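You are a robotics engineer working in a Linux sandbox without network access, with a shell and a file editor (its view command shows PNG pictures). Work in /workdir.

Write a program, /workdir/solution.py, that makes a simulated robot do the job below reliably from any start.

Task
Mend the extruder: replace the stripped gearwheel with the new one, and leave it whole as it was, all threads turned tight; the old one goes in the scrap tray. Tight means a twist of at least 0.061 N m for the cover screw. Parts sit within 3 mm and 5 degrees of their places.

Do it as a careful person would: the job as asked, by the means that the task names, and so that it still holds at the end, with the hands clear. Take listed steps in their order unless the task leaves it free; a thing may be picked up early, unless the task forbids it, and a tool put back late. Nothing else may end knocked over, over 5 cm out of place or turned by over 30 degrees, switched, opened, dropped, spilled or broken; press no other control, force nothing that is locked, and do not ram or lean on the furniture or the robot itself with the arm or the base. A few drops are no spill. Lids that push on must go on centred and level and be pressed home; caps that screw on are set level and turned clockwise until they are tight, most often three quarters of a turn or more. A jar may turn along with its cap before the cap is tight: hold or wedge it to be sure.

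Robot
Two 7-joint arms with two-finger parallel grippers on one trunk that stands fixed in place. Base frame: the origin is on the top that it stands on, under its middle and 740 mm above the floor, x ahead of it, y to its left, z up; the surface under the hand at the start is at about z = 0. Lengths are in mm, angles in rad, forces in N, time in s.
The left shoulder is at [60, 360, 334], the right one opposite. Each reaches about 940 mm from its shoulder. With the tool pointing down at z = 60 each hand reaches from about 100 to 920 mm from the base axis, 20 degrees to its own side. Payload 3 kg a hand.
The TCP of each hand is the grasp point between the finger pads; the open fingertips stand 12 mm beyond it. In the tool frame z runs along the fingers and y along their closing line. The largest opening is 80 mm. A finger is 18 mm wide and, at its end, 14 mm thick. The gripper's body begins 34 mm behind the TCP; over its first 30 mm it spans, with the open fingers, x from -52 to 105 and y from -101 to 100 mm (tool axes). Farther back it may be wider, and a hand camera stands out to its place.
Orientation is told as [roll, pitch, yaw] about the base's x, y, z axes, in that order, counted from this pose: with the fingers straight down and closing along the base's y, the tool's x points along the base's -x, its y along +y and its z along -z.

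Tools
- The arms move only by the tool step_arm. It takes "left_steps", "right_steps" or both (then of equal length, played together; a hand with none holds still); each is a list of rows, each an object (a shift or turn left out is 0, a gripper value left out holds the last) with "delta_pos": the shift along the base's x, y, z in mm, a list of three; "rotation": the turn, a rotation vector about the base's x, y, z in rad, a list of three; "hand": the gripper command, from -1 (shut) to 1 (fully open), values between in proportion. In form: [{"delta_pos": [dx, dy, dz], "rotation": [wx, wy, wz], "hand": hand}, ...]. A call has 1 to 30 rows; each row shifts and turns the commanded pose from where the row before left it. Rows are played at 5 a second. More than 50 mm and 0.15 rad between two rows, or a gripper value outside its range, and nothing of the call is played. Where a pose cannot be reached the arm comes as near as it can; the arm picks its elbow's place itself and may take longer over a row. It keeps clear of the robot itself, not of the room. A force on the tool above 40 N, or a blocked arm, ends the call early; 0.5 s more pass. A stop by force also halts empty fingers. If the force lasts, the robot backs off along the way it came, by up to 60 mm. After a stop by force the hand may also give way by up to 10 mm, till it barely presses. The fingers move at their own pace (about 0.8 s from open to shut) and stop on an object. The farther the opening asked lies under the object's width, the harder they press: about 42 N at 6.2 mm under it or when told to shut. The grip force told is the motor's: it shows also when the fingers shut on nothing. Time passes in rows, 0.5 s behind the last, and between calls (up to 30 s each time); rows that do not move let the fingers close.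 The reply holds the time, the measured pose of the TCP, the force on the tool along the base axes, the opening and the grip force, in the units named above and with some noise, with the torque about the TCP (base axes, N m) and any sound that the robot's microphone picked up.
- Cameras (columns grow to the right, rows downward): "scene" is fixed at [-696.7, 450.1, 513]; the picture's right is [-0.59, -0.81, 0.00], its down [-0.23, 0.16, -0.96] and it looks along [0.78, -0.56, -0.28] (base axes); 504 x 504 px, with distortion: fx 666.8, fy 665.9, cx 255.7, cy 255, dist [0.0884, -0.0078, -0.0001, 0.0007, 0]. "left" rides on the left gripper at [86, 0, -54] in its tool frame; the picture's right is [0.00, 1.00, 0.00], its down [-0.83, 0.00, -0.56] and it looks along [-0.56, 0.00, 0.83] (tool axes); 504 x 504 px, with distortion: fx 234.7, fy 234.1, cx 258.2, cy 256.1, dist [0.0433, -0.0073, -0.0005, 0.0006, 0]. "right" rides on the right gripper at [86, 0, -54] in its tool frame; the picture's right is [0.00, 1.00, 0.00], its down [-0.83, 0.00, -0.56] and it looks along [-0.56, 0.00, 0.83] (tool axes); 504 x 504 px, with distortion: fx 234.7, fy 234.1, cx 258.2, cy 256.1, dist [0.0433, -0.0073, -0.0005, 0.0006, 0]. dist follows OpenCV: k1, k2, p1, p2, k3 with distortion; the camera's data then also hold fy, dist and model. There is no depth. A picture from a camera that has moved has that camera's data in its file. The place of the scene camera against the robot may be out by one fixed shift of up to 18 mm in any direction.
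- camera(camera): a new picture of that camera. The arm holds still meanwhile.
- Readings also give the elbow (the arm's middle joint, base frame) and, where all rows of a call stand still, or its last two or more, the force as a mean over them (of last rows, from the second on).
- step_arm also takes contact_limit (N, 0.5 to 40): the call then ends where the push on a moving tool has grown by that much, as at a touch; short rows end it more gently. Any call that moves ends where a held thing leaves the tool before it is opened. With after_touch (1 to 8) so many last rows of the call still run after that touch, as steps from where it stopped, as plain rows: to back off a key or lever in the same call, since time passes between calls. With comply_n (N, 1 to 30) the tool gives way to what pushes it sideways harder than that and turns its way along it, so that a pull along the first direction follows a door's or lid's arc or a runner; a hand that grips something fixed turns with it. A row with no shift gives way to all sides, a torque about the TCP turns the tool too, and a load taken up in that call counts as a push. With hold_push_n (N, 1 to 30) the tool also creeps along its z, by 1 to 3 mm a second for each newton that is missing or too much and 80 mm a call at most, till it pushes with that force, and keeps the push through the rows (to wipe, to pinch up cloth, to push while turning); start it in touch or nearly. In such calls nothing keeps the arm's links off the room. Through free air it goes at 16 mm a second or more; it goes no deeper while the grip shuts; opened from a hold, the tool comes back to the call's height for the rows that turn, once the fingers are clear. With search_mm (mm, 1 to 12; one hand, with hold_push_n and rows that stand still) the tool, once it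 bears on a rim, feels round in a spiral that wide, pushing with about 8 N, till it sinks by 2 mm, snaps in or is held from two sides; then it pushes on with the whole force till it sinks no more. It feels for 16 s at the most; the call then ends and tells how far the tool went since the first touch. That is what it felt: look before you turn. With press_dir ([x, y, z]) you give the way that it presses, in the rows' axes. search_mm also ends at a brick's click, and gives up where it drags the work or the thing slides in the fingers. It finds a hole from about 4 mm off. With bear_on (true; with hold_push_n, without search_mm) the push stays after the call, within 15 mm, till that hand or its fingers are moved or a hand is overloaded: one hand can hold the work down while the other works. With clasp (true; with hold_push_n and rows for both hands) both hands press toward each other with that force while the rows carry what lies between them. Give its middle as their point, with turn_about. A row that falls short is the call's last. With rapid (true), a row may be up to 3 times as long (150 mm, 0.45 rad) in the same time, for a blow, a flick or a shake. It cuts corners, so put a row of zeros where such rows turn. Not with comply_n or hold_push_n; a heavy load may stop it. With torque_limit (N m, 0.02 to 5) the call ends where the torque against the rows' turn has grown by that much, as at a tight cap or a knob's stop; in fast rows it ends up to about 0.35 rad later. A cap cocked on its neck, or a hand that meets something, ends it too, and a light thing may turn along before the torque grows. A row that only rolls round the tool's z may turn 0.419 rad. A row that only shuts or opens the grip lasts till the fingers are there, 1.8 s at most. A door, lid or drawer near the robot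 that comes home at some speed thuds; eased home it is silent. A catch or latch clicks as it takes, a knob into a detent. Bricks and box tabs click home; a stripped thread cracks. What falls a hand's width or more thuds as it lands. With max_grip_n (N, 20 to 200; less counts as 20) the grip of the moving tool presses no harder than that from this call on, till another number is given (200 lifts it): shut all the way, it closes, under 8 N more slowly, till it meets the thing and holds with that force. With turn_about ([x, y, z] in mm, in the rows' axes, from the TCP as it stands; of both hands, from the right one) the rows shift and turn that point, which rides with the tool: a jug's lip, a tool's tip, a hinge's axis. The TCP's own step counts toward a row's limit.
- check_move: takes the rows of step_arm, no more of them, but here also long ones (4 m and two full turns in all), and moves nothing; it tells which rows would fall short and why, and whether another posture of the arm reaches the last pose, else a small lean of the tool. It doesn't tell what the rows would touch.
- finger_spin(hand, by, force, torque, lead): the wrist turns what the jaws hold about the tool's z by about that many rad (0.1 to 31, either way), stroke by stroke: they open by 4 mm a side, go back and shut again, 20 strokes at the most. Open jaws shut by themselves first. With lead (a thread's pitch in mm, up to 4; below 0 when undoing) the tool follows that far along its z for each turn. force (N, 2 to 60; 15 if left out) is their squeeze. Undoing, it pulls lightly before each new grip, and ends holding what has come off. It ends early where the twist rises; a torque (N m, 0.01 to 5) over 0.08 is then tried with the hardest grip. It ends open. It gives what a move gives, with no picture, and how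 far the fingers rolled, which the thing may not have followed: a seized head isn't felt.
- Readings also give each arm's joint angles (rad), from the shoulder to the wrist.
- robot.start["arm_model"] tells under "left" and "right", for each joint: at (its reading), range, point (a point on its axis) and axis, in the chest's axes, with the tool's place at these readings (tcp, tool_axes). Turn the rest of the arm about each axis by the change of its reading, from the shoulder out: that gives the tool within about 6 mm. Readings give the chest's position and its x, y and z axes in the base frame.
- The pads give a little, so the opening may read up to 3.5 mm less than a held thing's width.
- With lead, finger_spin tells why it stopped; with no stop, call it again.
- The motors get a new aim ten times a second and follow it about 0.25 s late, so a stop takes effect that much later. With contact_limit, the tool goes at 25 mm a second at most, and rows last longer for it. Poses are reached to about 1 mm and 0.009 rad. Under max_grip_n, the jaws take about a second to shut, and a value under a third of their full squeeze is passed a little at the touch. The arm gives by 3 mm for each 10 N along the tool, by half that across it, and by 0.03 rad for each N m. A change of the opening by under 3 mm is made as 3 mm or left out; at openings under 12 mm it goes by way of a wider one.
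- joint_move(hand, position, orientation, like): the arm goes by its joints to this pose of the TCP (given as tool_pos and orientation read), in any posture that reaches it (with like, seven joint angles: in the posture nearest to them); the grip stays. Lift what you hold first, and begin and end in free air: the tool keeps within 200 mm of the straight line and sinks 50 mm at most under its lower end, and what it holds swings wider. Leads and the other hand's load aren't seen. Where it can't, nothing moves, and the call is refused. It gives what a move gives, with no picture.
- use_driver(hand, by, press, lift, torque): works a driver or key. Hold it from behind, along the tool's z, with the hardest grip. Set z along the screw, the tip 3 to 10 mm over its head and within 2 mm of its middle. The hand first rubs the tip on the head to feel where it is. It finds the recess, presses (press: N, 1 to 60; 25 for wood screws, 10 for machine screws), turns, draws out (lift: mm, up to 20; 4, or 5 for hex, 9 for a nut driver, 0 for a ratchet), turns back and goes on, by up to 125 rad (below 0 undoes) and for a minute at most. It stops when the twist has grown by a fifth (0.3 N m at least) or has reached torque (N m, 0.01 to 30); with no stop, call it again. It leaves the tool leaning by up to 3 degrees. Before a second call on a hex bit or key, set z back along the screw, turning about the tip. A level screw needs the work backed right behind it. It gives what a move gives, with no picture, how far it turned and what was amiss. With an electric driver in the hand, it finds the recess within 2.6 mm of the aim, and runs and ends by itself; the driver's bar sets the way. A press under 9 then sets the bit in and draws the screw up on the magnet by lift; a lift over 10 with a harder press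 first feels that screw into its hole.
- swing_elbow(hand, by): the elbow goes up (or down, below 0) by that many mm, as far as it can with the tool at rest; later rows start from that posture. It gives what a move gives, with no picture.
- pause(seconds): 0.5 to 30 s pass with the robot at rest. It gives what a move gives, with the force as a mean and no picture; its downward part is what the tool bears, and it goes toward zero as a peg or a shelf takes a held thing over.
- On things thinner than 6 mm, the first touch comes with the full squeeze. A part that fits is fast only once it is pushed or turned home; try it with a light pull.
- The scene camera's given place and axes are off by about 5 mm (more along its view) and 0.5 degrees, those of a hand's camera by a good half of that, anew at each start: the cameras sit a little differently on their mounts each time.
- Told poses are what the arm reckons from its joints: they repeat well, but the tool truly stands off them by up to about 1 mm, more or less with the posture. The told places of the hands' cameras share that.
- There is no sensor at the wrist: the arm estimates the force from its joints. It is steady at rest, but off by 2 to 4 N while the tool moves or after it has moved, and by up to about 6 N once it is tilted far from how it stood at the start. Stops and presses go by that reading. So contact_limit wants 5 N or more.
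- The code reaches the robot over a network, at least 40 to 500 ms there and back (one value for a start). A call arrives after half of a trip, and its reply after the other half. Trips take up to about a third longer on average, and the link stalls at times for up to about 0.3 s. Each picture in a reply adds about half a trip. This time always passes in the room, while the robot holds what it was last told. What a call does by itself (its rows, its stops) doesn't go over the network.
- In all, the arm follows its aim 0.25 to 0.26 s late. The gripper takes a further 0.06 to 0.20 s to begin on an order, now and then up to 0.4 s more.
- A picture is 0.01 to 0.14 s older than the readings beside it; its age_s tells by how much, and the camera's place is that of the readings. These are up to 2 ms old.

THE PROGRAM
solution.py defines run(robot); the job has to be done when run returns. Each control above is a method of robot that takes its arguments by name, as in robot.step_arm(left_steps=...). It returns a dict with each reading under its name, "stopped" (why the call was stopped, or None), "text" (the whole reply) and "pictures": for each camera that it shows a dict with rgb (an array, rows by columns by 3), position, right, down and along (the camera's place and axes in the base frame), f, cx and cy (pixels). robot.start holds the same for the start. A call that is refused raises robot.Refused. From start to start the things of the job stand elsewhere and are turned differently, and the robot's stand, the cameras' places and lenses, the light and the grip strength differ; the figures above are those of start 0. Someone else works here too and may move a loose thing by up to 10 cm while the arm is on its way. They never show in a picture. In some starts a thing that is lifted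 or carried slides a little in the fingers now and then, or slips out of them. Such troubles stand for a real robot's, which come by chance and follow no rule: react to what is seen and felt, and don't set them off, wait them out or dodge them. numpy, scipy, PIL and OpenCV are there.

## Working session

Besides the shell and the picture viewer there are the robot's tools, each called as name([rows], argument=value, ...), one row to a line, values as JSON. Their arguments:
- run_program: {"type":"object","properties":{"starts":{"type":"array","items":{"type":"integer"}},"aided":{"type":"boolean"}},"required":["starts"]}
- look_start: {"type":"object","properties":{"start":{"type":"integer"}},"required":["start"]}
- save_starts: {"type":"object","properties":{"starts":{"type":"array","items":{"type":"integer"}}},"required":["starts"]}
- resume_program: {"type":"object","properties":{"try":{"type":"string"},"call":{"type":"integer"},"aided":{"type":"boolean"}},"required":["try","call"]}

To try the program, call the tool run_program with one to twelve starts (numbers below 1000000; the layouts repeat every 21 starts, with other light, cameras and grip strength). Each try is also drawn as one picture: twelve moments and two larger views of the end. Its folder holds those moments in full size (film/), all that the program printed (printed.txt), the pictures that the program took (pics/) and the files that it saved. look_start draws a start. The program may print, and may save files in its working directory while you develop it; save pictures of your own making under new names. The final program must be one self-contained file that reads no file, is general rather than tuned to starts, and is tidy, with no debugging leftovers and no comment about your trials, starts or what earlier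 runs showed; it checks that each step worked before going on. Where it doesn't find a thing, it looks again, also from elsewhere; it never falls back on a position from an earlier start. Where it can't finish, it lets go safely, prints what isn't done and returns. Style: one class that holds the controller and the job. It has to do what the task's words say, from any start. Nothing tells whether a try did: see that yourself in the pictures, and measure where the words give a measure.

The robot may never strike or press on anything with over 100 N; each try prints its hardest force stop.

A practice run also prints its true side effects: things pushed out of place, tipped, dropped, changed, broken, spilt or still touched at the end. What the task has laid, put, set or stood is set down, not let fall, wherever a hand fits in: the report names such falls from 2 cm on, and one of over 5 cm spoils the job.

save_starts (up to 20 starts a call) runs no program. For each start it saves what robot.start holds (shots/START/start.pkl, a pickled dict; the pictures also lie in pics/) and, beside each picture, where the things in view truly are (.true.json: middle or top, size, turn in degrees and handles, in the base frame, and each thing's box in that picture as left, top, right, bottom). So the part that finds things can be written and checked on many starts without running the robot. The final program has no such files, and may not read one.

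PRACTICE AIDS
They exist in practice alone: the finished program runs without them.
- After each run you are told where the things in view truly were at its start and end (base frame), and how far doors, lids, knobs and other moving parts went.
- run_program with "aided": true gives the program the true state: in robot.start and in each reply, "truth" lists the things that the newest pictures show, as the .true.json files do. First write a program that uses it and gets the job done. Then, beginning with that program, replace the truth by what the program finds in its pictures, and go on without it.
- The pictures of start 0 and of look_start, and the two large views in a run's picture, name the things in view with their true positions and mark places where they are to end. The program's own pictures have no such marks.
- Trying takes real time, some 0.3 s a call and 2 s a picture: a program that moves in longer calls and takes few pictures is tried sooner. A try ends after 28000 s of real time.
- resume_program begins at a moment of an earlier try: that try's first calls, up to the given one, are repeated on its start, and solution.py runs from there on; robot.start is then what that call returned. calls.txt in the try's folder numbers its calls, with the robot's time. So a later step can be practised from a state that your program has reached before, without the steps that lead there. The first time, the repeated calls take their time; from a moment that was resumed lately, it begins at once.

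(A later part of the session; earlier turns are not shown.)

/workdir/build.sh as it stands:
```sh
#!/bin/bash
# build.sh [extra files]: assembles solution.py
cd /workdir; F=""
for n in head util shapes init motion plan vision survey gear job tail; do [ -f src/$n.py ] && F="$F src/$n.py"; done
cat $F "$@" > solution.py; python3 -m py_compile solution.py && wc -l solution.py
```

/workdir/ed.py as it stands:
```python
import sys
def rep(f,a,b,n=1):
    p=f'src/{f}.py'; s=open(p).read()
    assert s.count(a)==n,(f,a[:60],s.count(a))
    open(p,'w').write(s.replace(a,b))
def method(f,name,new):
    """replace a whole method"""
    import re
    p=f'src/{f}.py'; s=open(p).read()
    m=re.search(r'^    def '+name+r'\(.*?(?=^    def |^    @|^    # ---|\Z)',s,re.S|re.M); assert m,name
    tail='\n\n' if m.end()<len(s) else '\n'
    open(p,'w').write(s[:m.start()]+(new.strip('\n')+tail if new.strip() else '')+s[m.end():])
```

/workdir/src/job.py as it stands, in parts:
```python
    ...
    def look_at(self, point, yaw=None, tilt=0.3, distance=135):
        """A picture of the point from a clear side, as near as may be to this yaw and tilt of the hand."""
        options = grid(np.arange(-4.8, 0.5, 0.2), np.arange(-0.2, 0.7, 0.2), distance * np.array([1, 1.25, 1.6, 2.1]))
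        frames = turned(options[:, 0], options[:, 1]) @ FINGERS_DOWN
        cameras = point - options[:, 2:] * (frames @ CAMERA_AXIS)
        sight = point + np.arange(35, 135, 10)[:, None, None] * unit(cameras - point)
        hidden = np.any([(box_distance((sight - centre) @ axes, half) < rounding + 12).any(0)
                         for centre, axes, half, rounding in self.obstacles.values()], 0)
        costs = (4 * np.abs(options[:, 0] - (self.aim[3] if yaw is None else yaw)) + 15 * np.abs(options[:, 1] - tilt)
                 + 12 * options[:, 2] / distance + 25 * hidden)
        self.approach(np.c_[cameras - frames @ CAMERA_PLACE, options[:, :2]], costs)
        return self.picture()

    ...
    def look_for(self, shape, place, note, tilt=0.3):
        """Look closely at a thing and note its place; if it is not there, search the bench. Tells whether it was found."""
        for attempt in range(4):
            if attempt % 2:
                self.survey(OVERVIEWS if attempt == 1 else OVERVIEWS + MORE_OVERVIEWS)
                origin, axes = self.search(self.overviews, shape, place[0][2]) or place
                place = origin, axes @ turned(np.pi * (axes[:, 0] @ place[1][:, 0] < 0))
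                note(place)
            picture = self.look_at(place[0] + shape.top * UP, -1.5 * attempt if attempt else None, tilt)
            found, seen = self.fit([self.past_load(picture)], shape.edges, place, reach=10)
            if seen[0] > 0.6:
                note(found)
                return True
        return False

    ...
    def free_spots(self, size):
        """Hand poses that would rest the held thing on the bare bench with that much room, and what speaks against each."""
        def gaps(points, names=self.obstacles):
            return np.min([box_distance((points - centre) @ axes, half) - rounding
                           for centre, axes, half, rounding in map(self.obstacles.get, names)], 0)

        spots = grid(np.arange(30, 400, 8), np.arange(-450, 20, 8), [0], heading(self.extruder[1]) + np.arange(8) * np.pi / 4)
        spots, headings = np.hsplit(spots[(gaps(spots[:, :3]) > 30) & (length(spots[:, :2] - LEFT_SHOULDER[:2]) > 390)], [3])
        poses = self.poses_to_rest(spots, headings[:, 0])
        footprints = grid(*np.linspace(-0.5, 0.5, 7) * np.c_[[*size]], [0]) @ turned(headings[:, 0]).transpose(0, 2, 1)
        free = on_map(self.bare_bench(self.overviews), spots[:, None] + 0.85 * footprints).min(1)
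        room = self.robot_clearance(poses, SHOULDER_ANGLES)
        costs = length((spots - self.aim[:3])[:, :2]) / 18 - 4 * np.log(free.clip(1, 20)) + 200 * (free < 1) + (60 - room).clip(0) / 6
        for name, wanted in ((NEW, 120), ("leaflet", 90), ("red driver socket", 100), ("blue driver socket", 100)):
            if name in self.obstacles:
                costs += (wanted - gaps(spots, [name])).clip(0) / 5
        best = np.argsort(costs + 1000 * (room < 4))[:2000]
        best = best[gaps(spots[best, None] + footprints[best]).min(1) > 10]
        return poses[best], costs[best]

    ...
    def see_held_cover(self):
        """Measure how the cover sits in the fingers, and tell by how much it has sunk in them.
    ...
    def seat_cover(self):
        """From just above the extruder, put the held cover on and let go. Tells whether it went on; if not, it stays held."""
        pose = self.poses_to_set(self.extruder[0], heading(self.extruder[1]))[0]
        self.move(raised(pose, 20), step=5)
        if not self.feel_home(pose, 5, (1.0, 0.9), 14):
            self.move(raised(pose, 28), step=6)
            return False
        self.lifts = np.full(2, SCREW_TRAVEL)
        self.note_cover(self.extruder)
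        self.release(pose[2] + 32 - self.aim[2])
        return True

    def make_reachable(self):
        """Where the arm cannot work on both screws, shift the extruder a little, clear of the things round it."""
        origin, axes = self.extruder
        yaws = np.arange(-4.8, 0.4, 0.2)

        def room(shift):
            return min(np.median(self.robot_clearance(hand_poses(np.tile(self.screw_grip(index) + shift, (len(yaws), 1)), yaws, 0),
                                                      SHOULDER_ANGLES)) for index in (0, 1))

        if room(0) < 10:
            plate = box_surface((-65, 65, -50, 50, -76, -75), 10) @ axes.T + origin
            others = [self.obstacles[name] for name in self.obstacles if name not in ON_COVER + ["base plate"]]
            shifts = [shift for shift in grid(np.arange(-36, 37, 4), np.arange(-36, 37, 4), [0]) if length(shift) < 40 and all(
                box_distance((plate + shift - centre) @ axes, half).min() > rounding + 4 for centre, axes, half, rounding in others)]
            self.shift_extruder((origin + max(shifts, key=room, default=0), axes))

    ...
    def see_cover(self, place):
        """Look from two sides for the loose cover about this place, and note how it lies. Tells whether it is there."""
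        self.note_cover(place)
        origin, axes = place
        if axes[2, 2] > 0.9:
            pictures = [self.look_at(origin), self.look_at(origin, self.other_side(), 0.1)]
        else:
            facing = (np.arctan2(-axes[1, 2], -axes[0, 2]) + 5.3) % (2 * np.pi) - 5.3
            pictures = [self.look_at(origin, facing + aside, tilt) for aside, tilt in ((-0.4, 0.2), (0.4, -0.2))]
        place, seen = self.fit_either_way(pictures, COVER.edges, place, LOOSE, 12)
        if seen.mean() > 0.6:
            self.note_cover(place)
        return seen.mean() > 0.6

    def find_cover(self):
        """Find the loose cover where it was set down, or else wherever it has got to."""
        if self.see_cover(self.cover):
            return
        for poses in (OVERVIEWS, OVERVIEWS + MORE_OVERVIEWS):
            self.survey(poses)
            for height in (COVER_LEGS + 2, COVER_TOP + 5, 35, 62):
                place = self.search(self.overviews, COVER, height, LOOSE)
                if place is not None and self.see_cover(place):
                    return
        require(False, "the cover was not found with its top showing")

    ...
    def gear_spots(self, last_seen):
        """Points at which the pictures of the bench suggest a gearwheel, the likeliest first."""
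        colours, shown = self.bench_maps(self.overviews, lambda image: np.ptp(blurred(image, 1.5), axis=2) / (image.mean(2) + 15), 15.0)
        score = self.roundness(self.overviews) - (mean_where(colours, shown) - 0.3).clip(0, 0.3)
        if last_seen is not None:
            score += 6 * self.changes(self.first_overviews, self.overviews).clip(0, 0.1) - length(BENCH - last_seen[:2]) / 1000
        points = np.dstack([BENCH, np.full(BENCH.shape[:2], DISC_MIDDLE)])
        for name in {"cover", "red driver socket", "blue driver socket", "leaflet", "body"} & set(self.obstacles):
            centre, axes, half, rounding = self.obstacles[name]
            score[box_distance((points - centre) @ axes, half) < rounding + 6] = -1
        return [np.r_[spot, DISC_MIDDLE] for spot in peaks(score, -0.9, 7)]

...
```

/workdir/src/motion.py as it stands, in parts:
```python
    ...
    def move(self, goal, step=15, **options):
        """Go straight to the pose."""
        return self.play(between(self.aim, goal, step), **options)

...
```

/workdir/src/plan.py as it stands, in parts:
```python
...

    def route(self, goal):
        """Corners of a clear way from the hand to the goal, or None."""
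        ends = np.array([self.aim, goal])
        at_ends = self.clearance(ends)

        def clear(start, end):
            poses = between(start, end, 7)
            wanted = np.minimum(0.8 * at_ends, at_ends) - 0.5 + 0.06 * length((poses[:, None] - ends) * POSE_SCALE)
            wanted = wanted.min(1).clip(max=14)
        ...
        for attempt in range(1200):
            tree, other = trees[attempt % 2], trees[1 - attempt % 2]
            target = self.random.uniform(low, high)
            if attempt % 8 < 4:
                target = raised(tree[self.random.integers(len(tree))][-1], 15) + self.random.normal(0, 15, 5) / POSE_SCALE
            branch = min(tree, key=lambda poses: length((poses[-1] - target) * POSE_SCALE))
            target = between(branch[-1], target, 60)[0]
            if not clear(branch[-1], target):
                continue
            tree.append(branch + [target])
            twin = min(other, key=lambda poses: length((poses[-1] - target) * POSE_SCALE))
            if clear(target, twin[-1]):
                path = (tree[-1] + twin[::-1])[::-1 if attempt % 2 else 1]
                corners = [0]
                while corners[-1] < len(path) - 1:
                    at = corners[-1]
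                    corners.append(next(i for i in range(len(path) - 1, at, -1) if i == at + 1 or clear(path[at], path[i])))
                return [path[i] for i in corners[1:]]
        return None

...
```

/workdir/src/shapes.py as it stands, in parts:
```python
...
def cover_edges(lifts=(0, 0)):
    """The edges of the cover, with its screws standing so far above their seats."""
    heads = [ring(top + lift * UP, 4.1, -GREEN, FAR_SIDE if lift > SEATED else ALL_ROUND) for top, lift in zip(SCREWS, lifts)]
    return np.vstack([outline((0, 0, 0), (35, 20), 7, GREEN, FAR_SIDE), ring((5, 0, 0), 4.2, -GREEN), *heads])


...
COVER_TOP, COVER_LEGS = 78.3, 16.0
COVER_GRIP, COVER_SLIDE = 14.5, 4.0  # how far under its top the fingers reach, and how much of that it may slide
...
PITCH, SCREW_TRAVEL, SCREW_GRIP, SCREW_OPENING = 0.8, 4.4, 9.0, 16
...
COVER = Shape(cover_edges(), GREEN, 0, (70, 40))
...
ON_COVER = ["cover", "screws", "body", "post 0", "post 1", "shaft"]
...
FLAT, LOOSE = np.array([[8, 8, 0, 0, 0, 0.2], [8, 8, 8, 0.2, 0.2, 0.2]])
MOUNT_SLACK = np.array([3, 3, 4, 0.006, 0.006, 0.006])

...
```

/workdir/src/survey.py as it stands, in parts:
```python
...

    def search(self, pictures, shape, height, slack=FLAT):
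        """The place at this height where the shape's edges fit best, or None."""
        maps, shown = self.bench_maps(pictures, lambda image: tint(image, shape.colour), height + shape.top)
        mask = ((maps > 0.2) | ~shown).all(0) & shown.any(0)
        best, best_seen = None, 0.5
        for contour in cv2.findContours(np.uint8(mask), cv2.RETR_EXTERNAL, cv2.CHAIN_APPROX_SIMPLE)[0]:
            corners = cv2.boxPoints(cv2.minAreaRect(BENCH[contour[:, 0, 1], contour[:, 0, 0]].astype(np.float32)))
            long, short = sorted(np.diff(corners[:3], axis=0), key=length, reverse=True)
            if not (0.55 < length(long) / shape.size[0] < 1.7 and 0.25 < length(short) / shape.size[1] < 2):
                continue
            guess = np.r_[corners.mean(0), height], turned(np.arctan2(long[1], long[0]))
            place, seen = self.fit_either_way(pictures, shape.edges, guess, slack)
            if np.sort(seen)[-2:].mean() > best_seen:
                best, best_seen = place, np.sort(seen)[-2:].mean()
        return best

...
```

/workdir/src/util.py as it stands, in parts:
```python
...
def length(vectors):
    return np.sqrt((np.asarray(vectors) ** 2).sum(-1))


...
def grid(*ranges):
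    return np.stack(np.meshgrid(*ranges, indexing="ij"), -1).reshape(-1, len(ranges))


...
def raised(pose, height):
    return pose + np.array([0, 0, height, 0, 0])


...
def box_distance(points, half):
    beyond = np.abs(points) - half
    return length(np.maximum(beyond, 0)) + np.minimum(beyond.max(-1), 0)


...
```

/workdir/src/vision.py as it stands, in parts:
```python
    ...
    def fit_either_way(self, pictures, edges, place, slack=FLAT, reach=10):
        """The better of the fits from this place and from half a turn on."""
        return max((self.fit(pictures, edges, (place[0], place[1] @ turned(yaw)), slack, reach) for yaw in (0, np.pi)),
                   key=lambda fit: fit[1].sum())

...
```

```bash
cd /workdir && python3 - <<'E'
from ed import *
rep('job','''        place, seen = self.fit_either_way(pictures, COVER.edges, place, LOOSE, 12)
        if seen.mean() > 0.6:
''','''        self.lifts = np.full(2, SCREW_TRAVEL * (origin[2] > COVER_TOP - 5))  # on the extruder, the screws stand on its posts
        place, seen = self.fit_either_way(pictures, cover_edges(self.lifts), place, LOOSE, 12)
        if seen.mean() > 0.6:
''')
rep('job','''            self.move(raised(pose, 28), step=6)
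            if self.see_held_cover() < COVER_SLIDE''','''            self.move(raised(pose, 28), step=6)
            self.lifts = np.zeros(2)
            if self.see_held_cover() < COVER_SLIDE''')
rep('survey','''            place, seen = self.fit_either_way(pictures, shape.edges, guess, slack)
            if np.sort(seen)[-2:].mean() > best_seen:
''','''            place, seen = self.fit_either_way(pictures, shape.edges, guess, slack)
            if np.sort(seen)[-2:].mean() > best_seen and self.gaps(place[0], {"leaflet"}) > 25:  # not a picture of it
''')
rep('plan','''    def route(self, goal):''','''    def gaps(self, points, names):
        """How far each point is from the nearest of these obstacles."""
        boxes = [box for name, box in self.obstacles.items() if name in names]
        gaps = [box_distance((points - centre) @ axes, half) - rounding for centre, axes, half, rounding in boxes]
        return np.min(gaps, 0) if gaps else np.full(points.shape[:-1], np.inf)

    def route(self, goal):''')
rep('job','''        def gaps(points, names=self.obstacles):
            return np.min([box_distance((points - centre) @ axes, half) - rounding
                           for centre, axes, half, rounding in map(self.obstacles.get, names)], 0)

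''','')
rep('job','(gaps(spots[:, :3]) > 30)','(self.gaps(spots[:, :3], self.obstacles) > 30)')
rep('job','''            if name in self.obstacles:
                costs += (wanted - gaps(spots, [name])).clip(0) / 5
''','''            costs += (wanted - self.gaps(spots, {name})).clip(0) / 5
''')
rep('job','best[gaps(spots[best, None] + footprints[best]).min(1) > 10]','best[self.gaps(spots[best, None] + footprints[best], self.obstacles).min(1) > 10]')
rep('job','''        for name in {"cover", "red driver socket", "blue driver socket", "leaflet", "body"} & set(self.obstacles):
            centre, axes, half, rounding = self.obstacles[name]
            score[box_distance((points - centre) @ axes, half) < rounding + 6] = -1
''','''        score[self.gaps(points, {"cover", "red driver socket", "blue driver socket", "leaflet", "body"}) < 6] = -1
''')
rep('job','''            others = [self.obstacles[name] for name in self.obstacles if name not in ON_COVER + ["base plate"]]
            shifts = [shift for shift in grid(np.arange(-36, 37, 4), np.arange(-36, 37, 4), [0]) if length(shift) < 40 and all(
                box_distance((plate + shift - centre) @ axes, half).min() > rounding + 4 for centre, axes, half, rounding in others)]
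''','''            others = set(self.obstacles) - {"base plate", *ON_COVER}
            shifts = [shift for shift in grid(np.arange(-36, 37, 4), np.arange(-36, 37, 4), [0])
                      if length(shift) < 40 and self.gaps(plate + shift, others).min() > 4]
''')
rep('job','''        hidden = np.any([(box_distance((sight - centre) @ axes, half) < rounding + 12).any(0)
                         for centre, axes, half, rounding in self.obstacles.values()], 0)
''','''        hidden = self.gaps(sight, self.obstacles).min(0) < 12
''')
E
cat off.py | head -40; cat t13.py; grep -n "leaflet" runs/039_start64/log.txt | head -3; grep -n "around" runs/039_start64/log.txt | head -8;  grep -n "around" runs/039_start67/log.txt | head -8
```

```text
# offline harness: builds the class from src/ and loads saved pictures
import pickle,glob,time,os,sys
PARTS=[n for n in 'head util shapes init motion plan vision survey gear job tail'.split() if os.path.exists(f'src/{n}.py')]
exec(''.join(open(f'src/{n}.py').read() for n in PARTS))
np.set_printoptions(suppress=True,precision=2,linewidth=170)
class FakeRobot:
    def __init__(s,st): s.start=st
def new():
    st=pickle.load(open('shots/0/start.pkl','rb')); return ExtruderRepair(FakeRobot(st))
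def load(x,f):
    p,d=pickle.load(open(f,'rb')); p=dict(p)
    p['axes']=np.array([p['right'],p['down'],p['along']])
    p['hand']=(np.array(d['left_tool_pos']),Rotation.from_euler('xyz',d['left_orientation']).as_matrix()@FINGERS_DOWN)
    p['width']=d['left_gripper_width']; p['truth']=d.get('truth',[]); p['file']=f
    x.develop(p); return p
def true(p,name):
    T=[t for t in p['truth'] if t['name']==name]; return T[0] if T else None
def overlay(x,p,pts,s=3,half=90,gain=1.4,mask=True,centre=None):
    uv=x.project(p,pts); c=np.round(uv.mean(0) if centre is None else x.project(p,centre)).astype(int); o=np.clip(c-half,0,504-2*half)
    im=p['rgb'][o[1]:o[1]+2*half,o[0]:o[0]+2*half,::-1]
    im=cv2.convertScaleAbs(cv2.resize(im,None,fx=s,fy=s,interpolation=cv2.INTER_CUBIC),alpha=gain)
    if mask:
        m=cv2.resize(p['clear'][o[1]:o[1]+2*half,o[0]:o[0]+2*half],None,fx=s,fy=s)<0.5; im[m,0]=np.minimum(im[m,0].astype(int)+50,255)
    for u,v in (uv-o+0.5)*s-0.5: cv2.circle(im,(int(u*16),int(v*16)),10,(255,0,255),-1,cv2.LINE_AA,4)
    cv2.putText(im,p['file'][5:-4],(2,12),0,0.4,(0,255,255)); return im
def sheet(ims,cols,name='tmp/m.png'):
    ims=list(ims)
    while len(ims)%cols: ims.append(0*ims[0])
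    cv2.imwrite(name,np.vstack([np.hstack(ims[i:i+cols]) for i in range(0,len(ims),cols)]))
def pts_of(edges,place): return edges[:,:3]@place[1].T+place[0]
def ld(f,x=None):
    x=x or new(); p,d=pickle.load(open(f,'rb')); x.mount=d['mount']; x.mount_slack=np.zeros(6); x.balance=d['balance']; x.load=d['load']
    return x,load(x,f),d
import json
def raw(x,run,n,width=80):
    j=json.load(open(f'runs/{run}/pics/{n:03d}_left.json')); p={k:(np.array(v) if isinstance(v,list) else v) for k,v in j.items()}
    p['rgb']=cv2.imread(f'runs/{run}/pics/{n:03d}_left.png')[...,::-1].copy(); p['axes']=np.array([p['right'],p['down'],p['along']])
    C=np.array([[0,1,0],[-0.83,0,-0.5576],[-0.5576,0,0.83]]); F=p['axes'].T@C
    p['hand']=(p['position']-F@CAMERA_PLACE,F); p['width']=width; p['file']=f'runs/{run}/{n}....'; x.develop(p); return p
def mapimg(m,s=2,x0=0,x1=440,y0=-560,y1=160):
exec(open('off.py').read())
rs=np.random.default_rng(1)
for r in sorted(glob.glob('runs/03[67]*')):
    out=[]
    for k in range(3):
        x=new(); P=[]
        for n in (1,2,3):
            p=load(x,f'{r}/p00{n}_survey.pkl'); P.append(p)
        if k:
            m=rs.normal(0,1,6)*MOUNT_SLACK*1.2
            for p in P: p['position'],p['axes']=x.camera_place(p,m)
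        c=true(P[0],'extruder cover')['centre']; t0=time.process_time()
        pl=x.search(P,COVER,COVER_TOP); x.overviews=P; x.note_surroundings()
        out.append(('none' if pl is None else (pl[0][:2]-c[:2]).round(1).tolist(),''.join(k[0] for k in x.obstacles if 'socket' not in k),round(time.process_time()-t0)))
    print(r[5:],*out,pickle.load(open(sorted(glob.glob(r+'/p*pkl'))[-1],'rb'))[1]['mount'][:3].round(1))
7:    around red[237.86,-365.79] lea[476.95,-183.65] tra[247.75,-4.28]
32:  around red[238.16,-365.82] lea[475.91,-185.28] tra[247.75,-3.44]
55:  around red[238.39,-365.22] lea[475.85,-183.28] tra[247.9,-3.17]
158:      around red[238.38,-365.11] lea[475.91,-185.28] tra[247.84,-3.29]
223:      around red[238.31,-365.16] lea[475.85,-183.28] tra[247.76,-3.44]
253:      around red[238.51,-365.49] lea[475.91,-185.28] tra[248.0,-3.54]
336:      around red[238.21,-365.08] lea[475.91,-185.28] tra[247.86,-3.47]
421:      around red[238.36,-365.3] lea[475.91,-185.28] tra[247.81,-3.45]
7:    around red[256.35,-421.08] lea[496.06,-222.5] tra[246.72,-54.68]
28:  around red[255.92,-420.2] lea[497.01,-226.39] tra[246.91,-53.88]
51:  around red[256.09,-420.31] lea[498.95,-225.91] tra[246.9,-53.79]
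89:      around red[255.91,-420.01] lea[499.9,-229.8] tra[246.85,-53.91]
179:      around red[256.1,-419.43] lea[499.9,-229.8] tra[247.09,-53.79]
255:      around red[256.02,-420.11] lea[497.49,-228.33] tra[246.89,-53.94]
```

```bash
cd /workdir && python3 - <<'E'
from ed import *
rep('survey','''            if np.sort(seen)[-2:].mean() > best_seen and self.gaps(place[0], {"leaflet"}) > 25:  # not a picture of it
''','''            if np.sort(seen)[-2:].mean() > best_seen:
''')
rep('survey','''    def search(self, pictures, shape, height, slack=FLAT):
        """The place at this height where the shape's edges fit best, or None."""''','''    def search(self, pictures, shape, height, slack=FLAT, last_seen=None):
        """The place at this height where the shape's edges fit best, within reach of where it was last seen, or None."""''')
rep('survey','''                continue
            guess = np.r_[corners.mean(0), height]''','''                continue
            if last_seen is not None and length(corners.mean(0) - last_seen[:2]) > STRAY:
                continue
            guess = np.r_[corners.mean(0), height]''')
rep('shapes','''MOUNT_SLACK = ''','''STRAY = 190  # how far a thing may have got from where it was last seen
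MOUNT_SLACK = ''')
rep('job','self.search(self.overviews, shape, place[0][2]) or place','self.search(self.overviews, shape, place[0][2], FLAT, place[0]) or place')
rep('job','''        if self.see_cover(self.cover):
            return
''','''        last_seen = self.cover[0]
        if self.see_cover(self.cover):
            return
''')
rep('job','self.search(self.overviews, COVER, height, LOOSE)','self.search(self.overviews, COVER, height, LOOSE, last_seen)')
E
./build.sh dev.py
```

```text
1698 solution.py
```

run_program(starts=[86,71,72,74,75,76,77,78], aided=true)

```text
start 86: the program ran to its end; ended at 936 s after 579 calls; force stops 0; side effects: none; picture: runs/040_start86/film.png
truly, at the start (base frame, mm): gearwheel middle [339.0, -247.0, 16.0], turned 176.0 degrees; extruder cover middle [253.0, -405.0, 70.0], turned -90.0 degrees; cover screw middle [253.0, -378.0, 75.0], turned -90.0 degrees; cover screw middle [253.0, -432.0, 75.0], turned -90.0 degrees; stripped gearwheel middle [253.0, -410.0, 62.0], turned -90.0 degrees; brown mailer left inner wall middle [95.0, -768.0, 2.0], turned to 0.0 degrees (shut 90.0, open 0.0); brown mailer left wall top middle [95.0, -800.0, 2.0], turned to 0.0 degrees (shut 90.0, open 0.0); brown mailer left outer wall middle [95.0, -832.0, 2.0], turned to 0.0 degrees (shut 90.0, open 0.0); red hex driver middle [204.0, -612.0, 78.0], turned -70.0 degrees; brown mailer left front ear middle [6.0, -838.0, 2.0], turned to -0.0 degrees (shut 90.0, open 0.0); blue hex driver middle [363.0, -110.0, 83.0], turned -90.0 degrees; print head leaflet middle [532.0, 135.0, 133.0], turned -90.0 degrees; brown mailer left back ear middle [185.0, -838.0, 2.0], turned to 0.0 degrees (shut 90.0, open 0.0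); purple knob middle [225.0, -751.0, 10.0], turned -75.0 degrees; brown mailer middle [95.0, -960.0, 2.0], turned -90.0 degrees; brown mailer front wall middle [5.0, -960.0, 2.0], turned to 0.0 degrees (shut 90.0, open 0.0)
truly, at the end (base frame, mm): gearwheel middle [253.0, -410.0, 62.0], turned 109.0 degrees; extruder cover middle [253.0, -405.0, 70.0], turned -90.0 degrees; cover screw middle [253.0, -378.0, 75.0], turned 18.0 degrees; cover screw middle [253.0, -432.0, 75.0], turned -74.0 degrees; stripped gearwheel middle [248.0, -256.0, 20.0], turned 115.0 degrees; scrap top [248.0, -255.0, 4.0], turned -90.0 degrees; blue hex driver middle [363.0, -110.0, 83.0], turned -90.0 degrees; fan grille middle [258.0, -95.0, 16.0], turned -90.0 degrees; front cowl middle [345.0, 5.0, 15.0], turned -90.0 degrees; print head jig middle [308.0, 135.0, 33.0], turned -90.0 degrees; scrap tray middle [248.0, -255.0, 13.0], turned -90.0 degrees; print head board middle [308.0, 135.0, 26.0], turned -90.0 degrees; print head leaflet middle [532.0, 135.0, 133.0], turned -90.0 degrees; extruder body middle [253.0, -405.0, 37.0], turned -89.0 degrees; hotend fan middle [252.0, 306.0, 14.0], turned -90.0 degrees; extruder leaflet middle [475.0, -424.0, 133.0], turned -92.0 degrees
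truly, parts that move: brown mailer left inner wall turns from 90 (shut) to 0 (open) degrees: 0 at the start, 0 to 0 on the way, 0 at the end; brown mailer left wall top turns from 90 (shut) to 0 (open) degrees: 0 at the start, 0 to 0 on the way, 0 at the end; brown mailer left outer wall turns from 90 (shut) to 0 (open) degrees: 0 at the start, 0 to 0 on the way, 0 at the end; brown mailer left front ear turns from 90 (shut) to 0 (open) degrees: -0 at the start, -0 to -0 on the way, -0 at the end; brown mailer left back ear turns from 90 (shut) to 0 (open) degrees: 0 at the start, 0 to 0 on the way, 0 at the end; brown mailer front wall turns from 90 (shut) to 0 (open) degrees: 0 at the start, 0 to 0 on the way, 0 at the end

start 71: the program ran to its end; ended at 783 s after 379 calls; force stops 0; side effects: none; picture: runs/040_start71/film.png
truly, at the start (base frame, mm): gearwheel middle [319.0, -366.0, 16.0], turned -69.0 degrees; extruder cover middle [253.0, -205.0, 70.0], turned -90.0 degrees; cover screw middle [253.0, -178.0, 75.0], turned -90.0 degrees; cover screw middle [253.0, -232.0, 75.0], turned -90.0 degrees; stripped gearwheel middle [253.0, -210.0, 62.0], turned -90.0 degrees; scrap top [248.0, -55.0, 4.0], turned -90.0 degrees; red hex driver middle [247.0, -417.0, 78.0], turned -77.0 degrees; blue hex driver middle [363.0, 90.0, 83.0], turned -90.0 degrees; extruder leaflet middle [471.0, -216.0, 133.0], turned -89.0 degrees; tool stand middle [204.0, -380.0, 23.0], turned -77.0 degrees; purple knob middle [225.0, -551.0, 10.0], turned -75.0 degrees; front cowl middle [345.0, 205.0, 15.0], turned -90.0 degrees; extruder body middle [253.0, -205.0, 37.0], turned -90.0 degrees; fan grille middle [258.0, 105.0, 16.0], turned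 -90.0 degrees; scrap tray middle [248.0, -55.0, 13.0], turned -90.0 degrees; print head leaflet middle [532.0, 335.0, 133.0], turned -90.0 degrees
truly, at the end (base frame, mm): gearwheel middle [252.0, -208.0, 62.0], turned -150.0 degrees; extruder cover middle [252.0, -204.0, 70.0], turned -92.0 degrees; cover screw middle [253.0, -177.0, 75.0], turned 152.0 degrees; cover screw middle [251.0, -231.0, 75.0], turned -64.0 degrees; stripped gearwheel middle [248.0, -55.0, 20.0], turned 115.0 degrees; scrap top [248.0, -55.0, 4.0], turned -90.0 degrees; scrap tray middle [248.0, -55.0, 13.0], turned -90.0 degrees; extruder body middle [252.0, -204.0, 37.0], turned -92.0 degrees; fan grille middle [258.0, 105.0, 16.0], turned -90.0 degrees; extruder leaflet middle [471.0, -216.0, 133.0], turned -89.0 degrees; red hex driver middle [247.0, -417.0, 78.0], turned -77.0 degrees; tool stand middle [204.0, -380.0, 23.0], turned -77.0 degrees
truly, parts that move: brown mailer left inner wall turns from 90 (shut) to 0 (open) degrees: 0 at the start, 0 to 0 on the way, 0 at the end; brown mailer left wall top turns from 90 (shut) to 0 (open) degrees: 0 at the start, 0 to 0 on the way, 0 at the end; brown mailer left lid wing turns from 90 (shut) to 0 (open) degrees: 0 at the start, 0 to 0 on the way, 0 at the end; brown mailer left back ear turns from 90 (shut) to 0 (open) degrees: 0 at the start, 0 to 0 on the way, 0 at the end

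start 72: the program ran to its end; ended at 763 s after 409 calls; force stops 0; side effects: none; picture: runs/040_start72/film.png
truly, at the start (base frame, mm): gearwheel middle [282.0, -164.0, 16.0], turned -180.0 degrees; extruder cover middle [203.0, -155.0, 70.0], turned -90.0 degrees; cover screw middle [203.0, -128.0, 75.0], turned -90.0 degrees; scrap top [198.0, -5.0, 4.0], turned -90.0 degrees; red hex driver middle [229.0, -364.0, 78.0], turned -85.0 degrees; extruder leaflet middle [421.0, -198.0, 133.0], turned -90.0 degrees; blue hex driver middle [313.0, 140.0, 83.0], turned -90.0 degrees; mailer leaflet middle [504.0, -710.0, 133.0], turned -90.0 degrees; purple knob middle [175.0, -501.0, 10.0], turned -75.0 degrees; brown mailer left lid wing middle [226.0, -602.0, 2.0], turned to 0.0 degrees (shut 90.0, open 0.0); tool stand middle [192.0, -321.0, 23.0], turned -85.0 degrees; brown mailer tuck flap middle [310.0, -710.0, 2.0], turned to -0.0 degrees (shut 90.0, open 0.0); brown mailer lid middle [225.0, -710.0, 2.0], turned to -0.0 degrees (shut 90.0, open 0.0)
truly, at the end (base frame, mm): gearwheel middle [203.0, -160.0, 62.0], turned 90.0 degrees; extruder cover middle [203.0, -155.0, 70.0], turned -90.0 degrees; cover screw middle [203.0, -128.0, 75.0], turned 140.0 degrees; cover screw middle [203.0, -182.0, 75.0], turned -152.0 degrees; stripped gearwheel middle [198.0, -5.0, 20.0], turned 107.0 degrees; scrap top [198.0, -5.0, 4.0], turned -90.0 degrees; extruder body middle [203.0, -155.0, 37.0], turned -90.0 degrees; extruder leaflet middle [421.0, -198.0, 133.0], turned -90.0 degrees; scrap tray middle [198.0, -5.0, 13.0], turned -90.0 degrees; fan grille middle [208.0, 155.0, 16.0], turned -90.0 degrees; red hex driver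 middle [229.0, -364.0, 78.0], turned -85.0 degrees; brown mailer right inner wall middle [45.0, -902.0, 2.0], turned to 0.0 degrees (shut 90.0, open 0.0); brown mailer right wall top middle [45.0, -870.0, 2.0], turned to 0.0 degrees (shut 90.0, open 0.0); tool stand middle [192.0, -321.0, 23.0], turned -85.0 degrees; blue pulley middle [175.0, -918.0, 10.0], turned -90.0 degrees; cowl screw middle [203.0, 229.0, 17.0], turned -90.0 degrees
truly, parts that move: brown mailer left lid wing turns from 90 (shut) to 0 (open) degrees: 0 at the start, 0 to 0 on the way, 0 at the end; brown mailer tuck flap turns from 90 (shut) to 0 (open) degrees: -0 at the start, -0 to -0 on the way, -0 at the end; brown mailer lid turns from 90 (shut) to 0 (open) degrees: -0 at the start, -0 to -0 on the way, -0 at the end; brown mailer left inner wall turns from 90 (shut) to 0 (open) degrees: 0 at the start, 0 to 0 on the way, 0 at the end; brown mailer left wall top turns from 90 (shut) to 0 (open) degrees: 0 at the start, 0 to 0 on the way, 0 at the end; brown mailer left outer wall turns from 90 (shut) to 0 (open) degrees: 0 at the start, 0 to 0 on the way, 0 at the end; brown mailer right lid wing turns from 90 (shut) to 0 (open) degrees: 0 at the start, 0 to 0 on the way, 0 at the end; brown mailer right front ear turns from 90 (shut) to 0 (open) degrees: -0 at the start, -0 to -0 on the way, -0 at the end

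start 74: the program ran to its end; ended at 679 s after 404 calls; force stops 0; side effects: none; picture: runs/040_start74/film.png
truly, at the start (base frame, mm): gearwheel middle [279.0, -309.0, 16.0], turned 27.0 degrees; extruder cover middle [253.0, -205.0, 70.0], turned -90.0 degrees; cover screw middle [253.0, -178.0, 75.0], turned -90.0 degrees; cover screw middle [253.0, -232.0, 75.0], turned -90.0 degrees; stripped gearwheel middle [253.0, -210.0, 62.0], turned -90.0 degrees; scrap top [248.0, -55.0, 4.0], turned -90.0 degrees; extruder leaflet middle [475.0, -199.0, 133.0], turned -96.0 degrees; red hex driver middle [237.0, -438.0, 78.0], turned -87.0 degrees; blue hex driver middle [363.0, 90.0, 83.0], turned -90.0 degrees; purple knob middle [225.0, -551.0, 10.0], turned -75.0 degrees; tool stand middle [201.0, -394.0, 23.0], turned -87.0 degrees; brown mailer left lid wing middle [276.0, -652.0, 2.0], turned to 0.0 degrees (shut 90.0, open 0.0); scrap tray middle [248.0, -55.0, 13.0], turned -90.0 degrees; extruder body middle [253.0, -205.0, 37.0], turned -90.0 degrees; brown mailer left back ear middle [184.0, -638.0, 2.0], turned to 0.0 degrees (shut 90.0, open 0.0); fan grille middle [258.0, 105.0, 16.0], turned -90.0 degrees
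truly, at the end (base frame, mm): gearwheel middle [254.0, -208.0, 62.0], turned 173.0 degrees; extruder cover middle [254.0, -204.0, 70.0], turned -92.0 degrees; cover screw middle [255.0, -177.0, 75.0], turned 130.0 degrees; cover screw middle [253.0, -231.0, 75.0], turned -84.0 degrees; stripped gearwheel middle [248.0, -55.0, 20.0], turned 115.0 degrees; scrap top [248.0, -55.0, 4.0], turned -90.0 degrees; scrap tray middle [248.0, -55.0, 13.0], turned -90.0 degrees; extruder body middle [254.0, -204.0, 37.0], turned -92.0 degrees; fan grille middle [258.0, 105.0, 16.0], turned -90.0 degrees; extruder leaflet middle [475.0, -199.0, 133.0], turned -96.0 degrees; front cowl middle [345.0, 205.0, 15.0], turned -90.0 degrees; red hex driver middle [237.0, -438.0, 78.0], turned -87.0 degrees; tool stand middle [201.0, -394.0, 23.0], turned -87.0 degrees
truly, parts that move: brown mailer left lid wing turns from 90 (shut) to 0 (open) degrees: 0 at the start, 0 to 0 on the way, 0 at the end; brown mailer left back ear turns from 90 (shut) to 0 (open) degrees: 0 at the start, 0 to 0 on the way, 0 at the end; brown mailer left inner wall turns from 90 (shut) to 0 (open) degrees: 0 at the start, 0 to 0 on the way, 0 at the end; brown mailer left wall top turns from 90 (shut) to 0 (open) degrees: 0 at the start, 0 to 0 on the way, 0 at the end

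start 75: the program ran to its end; ended at 695 s after 408 calls; force stops 0; side effects: none; picture: runs/040_start75/film.png
truly, at the start (base frame, mm): gearwheel middle [346.0, -366.0, 16.0], turned -31.0 degrees; extruder cover middle [253.0, -205.0, 70.0], turned -90.0 degrees; scrap top [248.0, -55.0, 4.0], turned -90.0 degrees; red hex driver middle [241.0, -406.0, 78.0], turned -70.0 degrees; mailer leaflet middle [554.0, -760.0, 133.0], turned -90.0 degrees; extruder leaflet middle [507.0, -207.0, 133.0], turned -99.0 degrees; brown mailer left lid wing middle [276.0, -652.0, 2.0], turned to 0.0 degrees (shut 90.0, open 0.0); blue hex driver middle [363.0, 90.0, 83.0], turned -90.0 degrees; brown mailer tuck flap middle [360.0, -760.0, 2.0], turned to -0.0 degrees (shut 90.0, open 0.0); tool stand middle [194.0, -373.0, 23.0], turned -70.0 degrees; brown mailer lid middle [275.0, -760.0, 2.0], turned to -0.0 degrees (shut 90.0, open 0.0); print head leaflet middle [532.0, 335.0, 133.0], turned -90.0 degrees; extruder body middle [253.0, -205.0, 37.0], turned -90.0 degrees
truly, at the end (base frame, mm): gearwheel middle [253.0, -209.0, 62.0], turned -100.0 degrees; extruder cover middle [253.0, -204.0, 70.0], turned -90.0 degrees; cover screw middle [253.0, -177.0, 75.0], turned 97.0 degrees; cover screw middle [253.0, -231.0, 75.0], turned -17.0 degrees; stripped gearwheel middle [248.0, -56.0, 20.0], turned 115.0 degrees; scrap top [248.0, -55.0, 4.0], turned -90.0 degrees; scrap tray middle [248.0, -55.0, 13.0], turned -90.0 degrees; extruder body middle [253.0, -204.0, 37.0], turned -90.0 degrees; extruder leaflet middle [507.0, -207.0, 133.0], turned -99.0 degrees; front cowl middle [345.0, 205.0, 15.0], turned -90.0 degrees; red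 hex driver middle [241.0, -406.0, 78.0], turned -70.0 degrees; tool stand middle [194.0, -373.0, 23.0], turned -70.0 degrees
truly, parts that move: brown mailer left lid wing turns from 90 (shut) to 0 (open) degrees: 0 at the start, 0 to 0 on the way, 0 at the end; brown mailer tuck flap turns from 90 (shut) to 0 (open) degrees: -0 at the start, -0 to -0 on the way, -0 at the end; brown mailer lid turns from 90 (shut) to 0 (open) degrees: -0 at the start, -0 to -0 on the way, -0 at the end; brown mailer left inner wall turns from 90 (shut) to 0 (open) degrees: 0 at the start, 0 to 0 on the way, 0 at the end; brown mailer left wall top turns from 90 (shut) to 0 (open) degrees: 0 at the start, 0 to 0 on the way, 0 at the end; brown mailer left back ear turns from 90 (shut) to 0 (open) degrees: 0 at the start, 0 to 0 on the way, 0 at the end; brown mailer left outer wall turns from 90 (shut) to 0 (open) degrees: 0 at the start, 0 to 0 on the way, 0 at the end

start 76: the program ran to its end; ended at 650 s after 380 calls; force stops 0; side effects: none; picture: runs/040_start76/film.png
truly, at the start (base frame, mm): gearwheel middle [247.0, -417.0, 20.0], turned 91.0 degrees; extruder cover middle [253.0, -205.0, 70.0], turned -90.0 degrees; cover screw middle [253.0, -178.0, 75.0], turned -90.0 degrees; cover screw middle [253.0, -232.0, 75.0], turned -90.0 degrees; stripped gearwheel middle [253.0, -210.0, 62.0], turned -90.0 degrees; scrap top [248.0, -55.0, 4.0], turned -90.0 degrees; extruder leaflet middle [505.0, -207.0, 133.0], turned -85.0 degrees; red hex driver middle [301.0, -419.0, 78.0], turned -93.0 degrees; blue hex driver middle [363.0, 90.0, 83.0], turned -90.0 degrees; mailer leaflet middle [554.0, -760.0, 133.0], turned -90.0 degrees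; tool stand middle [269.0, -372.0, 23.0], turned -93.0 degrees; brown mailer left lid wing middle [276.0, -652.0, 2.0], turned to 0.0 degrees (shut 90.0, open 0.0); brown mailer tuck flap middle [360.0, -760.0, 2.0], turned to -0.0 degrees (shut 90.0, open 0.0)
truly, at the end (base frame, mm): gearwheel middle [254.0, -211.0, 62.0], turned -133.0 degrees; extruder cover middle [254.0, -206.0, 70.0], turned -92.0 degrees; cover screw middle [255.0, -179.0, 75.0], turned 61.0 degrees; cover screw middle [253.0, -233.0, 75.0], turned -161.0 degrees; stripped gearwheel middle [248.0, -56.0, 20.0], turned 115.0 degrees; scrap top [248.0, -55.0, 4.0], turned -90.0 degrees; blue hex driver middle [363.0, 90.0, 83.0], turned -90.0 degrees; scrap tray middle [248.0, -55.0, 13.0], turned -90.0 degrees; extruder body middle [254.0, -206.0, 37.0], turned -92.0 degrees; fan grille middle [258.0, 105.0, 16.0], turned -90.0 degrees; extruder leaflet middle [505.0, -207.0, 133.0], turned -85.0 degrees; front cowl middle [345.0, 205.0, 15.0], turned -90.0 degrees; red hex driver middle [301.0, -419.0, 78.0], turned -93.0 degrees; tool stand middle [269.0, -372.0, 23.0], turned -93.0 degrees
truly, parts that move: brown mailer left lid wing turns from 90 (shut) to 0 (open) degrees: 0 at the start, 0 to 0 on the way, 0 at the end; brown mailer tuck flap turns from 90 (shut) to 0 (open) degrees: -0 at the start, -0 to -0 on the way, -0 at the end; brown mailer left inner wall turns from 90 (shut) to 0 (open) degrees: 0 at the start, 0 to 0 on the way, 0 at the end; brown mailer left wall top turns from 90 (shut) to 0 (open) degrees: 0 at the start, 0 to 0 on the way, 0 at the end; brown mailer lid turns from 90 (shut) to 0 (open) degrees: -0 at the start, -0 to -0 on the way, -0 at the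 end; brown mailer left back ear turns from 90 (shut) to 0 (open) degrees: 0 at the start, 0 to 0 on the way, 0 at the end; brown mailer left outer wall turns from 90 (shut) to 0 (open) degrees: 0 at the start, 0 to 0 on the way, 0 at the end

start 77: the program ran to its end; ended at 637 s after 397 calls; force stops 0; side effects: none; picture: runs/040_start77/film.png
truly, at the start (base frame, mm): gearwheel middle [283.0, -363.0, 20.0], turned -114.0 degrees; extruder cover middle [253.0, -205.0, 70.0], turned -90.0 degrees; cover screw middle [253.0, -178.0, 75.0], turned -90.0 degrees; cover screw middle [253.0, -232.0, 75.0], turned -90.0 degrees; stripped gearwheel middle [253.0, -210.0, 62.0], turned -90.0 degrees; scrap top [248.0, -55.0, 4.0], turned -90.0 degrees; red hex driver middle [248.0, -417.0, 78.0], turned -109.0 degrees; extruder leaflet middle [499.0, -216.0, 133.0], turned -101.0 degrees; blue hex driver middle [363.0, 90.0, 83.0], turned -90.0 degrees; tool stand middle [231.0, -363.0, 23.0], turned -109.0 degrees; purple knob middle [225.0, -551.0, 10.0], turned -75.0 degrees; extruder body middle [253.0, -205.0, 37.0], turned -90.0 degrees; brown mailer left lid wing middle [276.0, -652.0, 2.0], turned to 0.0 degrees (shut 90.0, open 0.0); brown mailer left back ear middle [184.0, -638.0, 2.0], turned to 0.0 degrees (shut 90.0, open 0.0); scrap tray middle [248.0, -55.0, 13.0], turned -90.0 degrees
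truly, at the end (base frame, mm): gearwheel middle [253.0, -210.0, 62.0], turned 138.0 degrees; extruder cover middle [253.0, -205.0, 70.0], turned -90.0 degrees; cover screw middle [253.0, -178.0, 75.0], turned 138.0 degrees; cover screw middle [253.0, -232.0, 75.0], turned -150.0 degrees; stripped gearwheel middle [248.0, -56.0, 20.0], turned 114.0 degrees; scrap top [248.0, -55.0, 4.0], turned -90.0 degrees; scrap tray middle [248.0, -55.0, 13.0], turned -90.0 degrees; extruder body middle [253.0, -205.0, 37.0], turned -90.0 degrees; extruder leaflet middle [499.0, -216.0, 133.0], turned -101.0 degrees; red hex driver middle [246.0, -417.0, 78.0], turned -109.0 degrees; tool stand middle [231.0, -363.0, 23.0], turned -109.0 degrees
truly, parts that move: brown mailer left lid wing turns from 90 (shut) to 0 (open) degrees: 0 at the start, 0 to 0 on the way, 0 at the end; brown mailer left back ear turns from 90 (shut) to 0 (open) degrees: 0 at the start, 0 to 0 on the way, 0 at the end; brown mailer left inner wall turns from 90 (shut) to 0 (open) degrees: 0 at the start, 0 to 0 on the way, 0 at the end; brown mailer left wall top turns from 90 (shut) to 0 (open) degrees: 0 at the start, 0 to 0 on the way, 0 at the end; brown mailer lid turns from 90 (shut) to 0 (open) degrees: -0 at the start, -0 to -0 on the way, -0 at the end; brown mailer tuck flap turns from 90 (shut) to 0 (open) degrees: -0 at the start, -0 to -0 on the way, -0 at the end

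start 78: the program ran to its end; ended at 918 s after 426 calls; force stops 0; side effects: none; picture: runs/040_start78/film.png
truly, at the start (base frame, mm): gearwheel middle [223.0, -365.0, 20.0], turned -156.0 degrees; extruder cover middle [253.0, -205.0, 70.0], turned -90.0 degrees; cover screw middle [253.0, -178.0, 75.0], turned -90.0 degrees; cover screw middle [253.0, -232.0, 75.0], turned -90.0 degrees; stripped gearwheel middle [253.0, -210.0, 62.0], turned -90.0 degrees; scrap top [248.0, -55.0, 4.0], turned -90.0 degrees; red hex driver middle [268.0, -420.0, 78.0], turned -80.0 degrees; extruder leaflet middle [502.0, -215.0, 133.0], turned -91.0 degrees; blue hex driver middle [363.0, 90.0, 83.0], turned -90.0 degrees; tool stand middle [226.0, -381.0, 23.0], turned -80.0 degrees; purple knob middle [225.0, -551.0, 10.0], turned -75.0 degrees; brown mailer left lid wing middle [276.0, -652.0, 2.0], turned to 0.0 degrees (shut 90.0, open 0.0); brown mailer left back ear middle [184.0, -638.0, 2.0], turned to 0.0 degrees (shut 90.0, open 0.0); extruder body middle [253.0, -205.0, 37.0], turned -90.0 degrees; mailer leaflet middle [554.0, -760.0, 133.0], turned -90.0 degrees
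truly, at the end (base frame, mm): gearwheel middle [253.0, -208.0, 62.0], turned -51.0 degrees; extruder cover middle [253.0, -203.0, 70.0], turned -90.0 degrees; cover screw middle [253.0, -176.0, 75.0], turned 119.0 degrees; cover screw middle [253.0, -230.0, 75.0], turned -155.0 degrees; stripped gearwheel middle [248.0, -56.0, 20.0], turned 115.0 degrees; scrap top [248.0, -55.0, 4.0], turned -90.0 degrees; blue hex driver middle [363.0, 90.0, 83.0], turned -90.0 degrees; scrap tray middle [248.0, -55.0, 13.0], turned -90.0 degrees; extruder body middle [253.0, -203.0, 37.0], turned -90.0 degrees; fan grille middle [258.0, 105.0, 16.0], turned -90.0 degrees; extruder leaflet middle [502.0, -215.0, 133.0], turned -91.0 degrees; cowl screw middle [253.0, 179.0, 17.0], turned -90.0 degrees; front cowl middle [345.0, 205.0, 15.0], turned -90.0 degrees; cowl screw middle [253.0, 221.0, 17.0], turned -90.0 degrees; brown mailer right inner wall middle [95.0, -952.0, 2.0], turned to 0.0 degrees (shut 90.0, open 0.0); brown mailer right wall top middle [95.0, -920.0, 2.0], turned to 0.0 degrees (shut 90.0, open 0.0)
truly, parts that move: brown mailer left lid wing turns from 90 (shut) to 0 (open) degrees: 0 at the start, 0 to 0 on the way, 0 at the end; brown mailer left back ear turns from 90 (shut) to 0 (open) degrees: 0 at the start, 0 to 0 on the way, 0 at the end; brown mailer left inner wall turns from 90 (shut) to 0 (open) degrees: 0 at the start, 0 to 0 on the way, 0 at the end; brown mailer left wall top turns from 90 (shut) to 0 (open) degrees: 0 at the start, 0 to 0 on the way, 0 at the end; brown mailer left outer wall turns from 90 (shut) to 0 (open) degrees: 0 at the start, 0 to 0 on the way, 0 at the end; brown mailer back wall turns from 90 (shut) to 0 (open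) degrees: -0 at the start, -0 to -0 on the way, -0 at the end; brown mailer lid turns from 90 (shut) to 0 (open) degrees: -0 at the start, -0 to -0 on the way, -0 at the end; brown mailer front wall turns from 90 (shut) to 0 (open) degrees: 0 at the start, 0 to 0 on the way, 0 at the end
```

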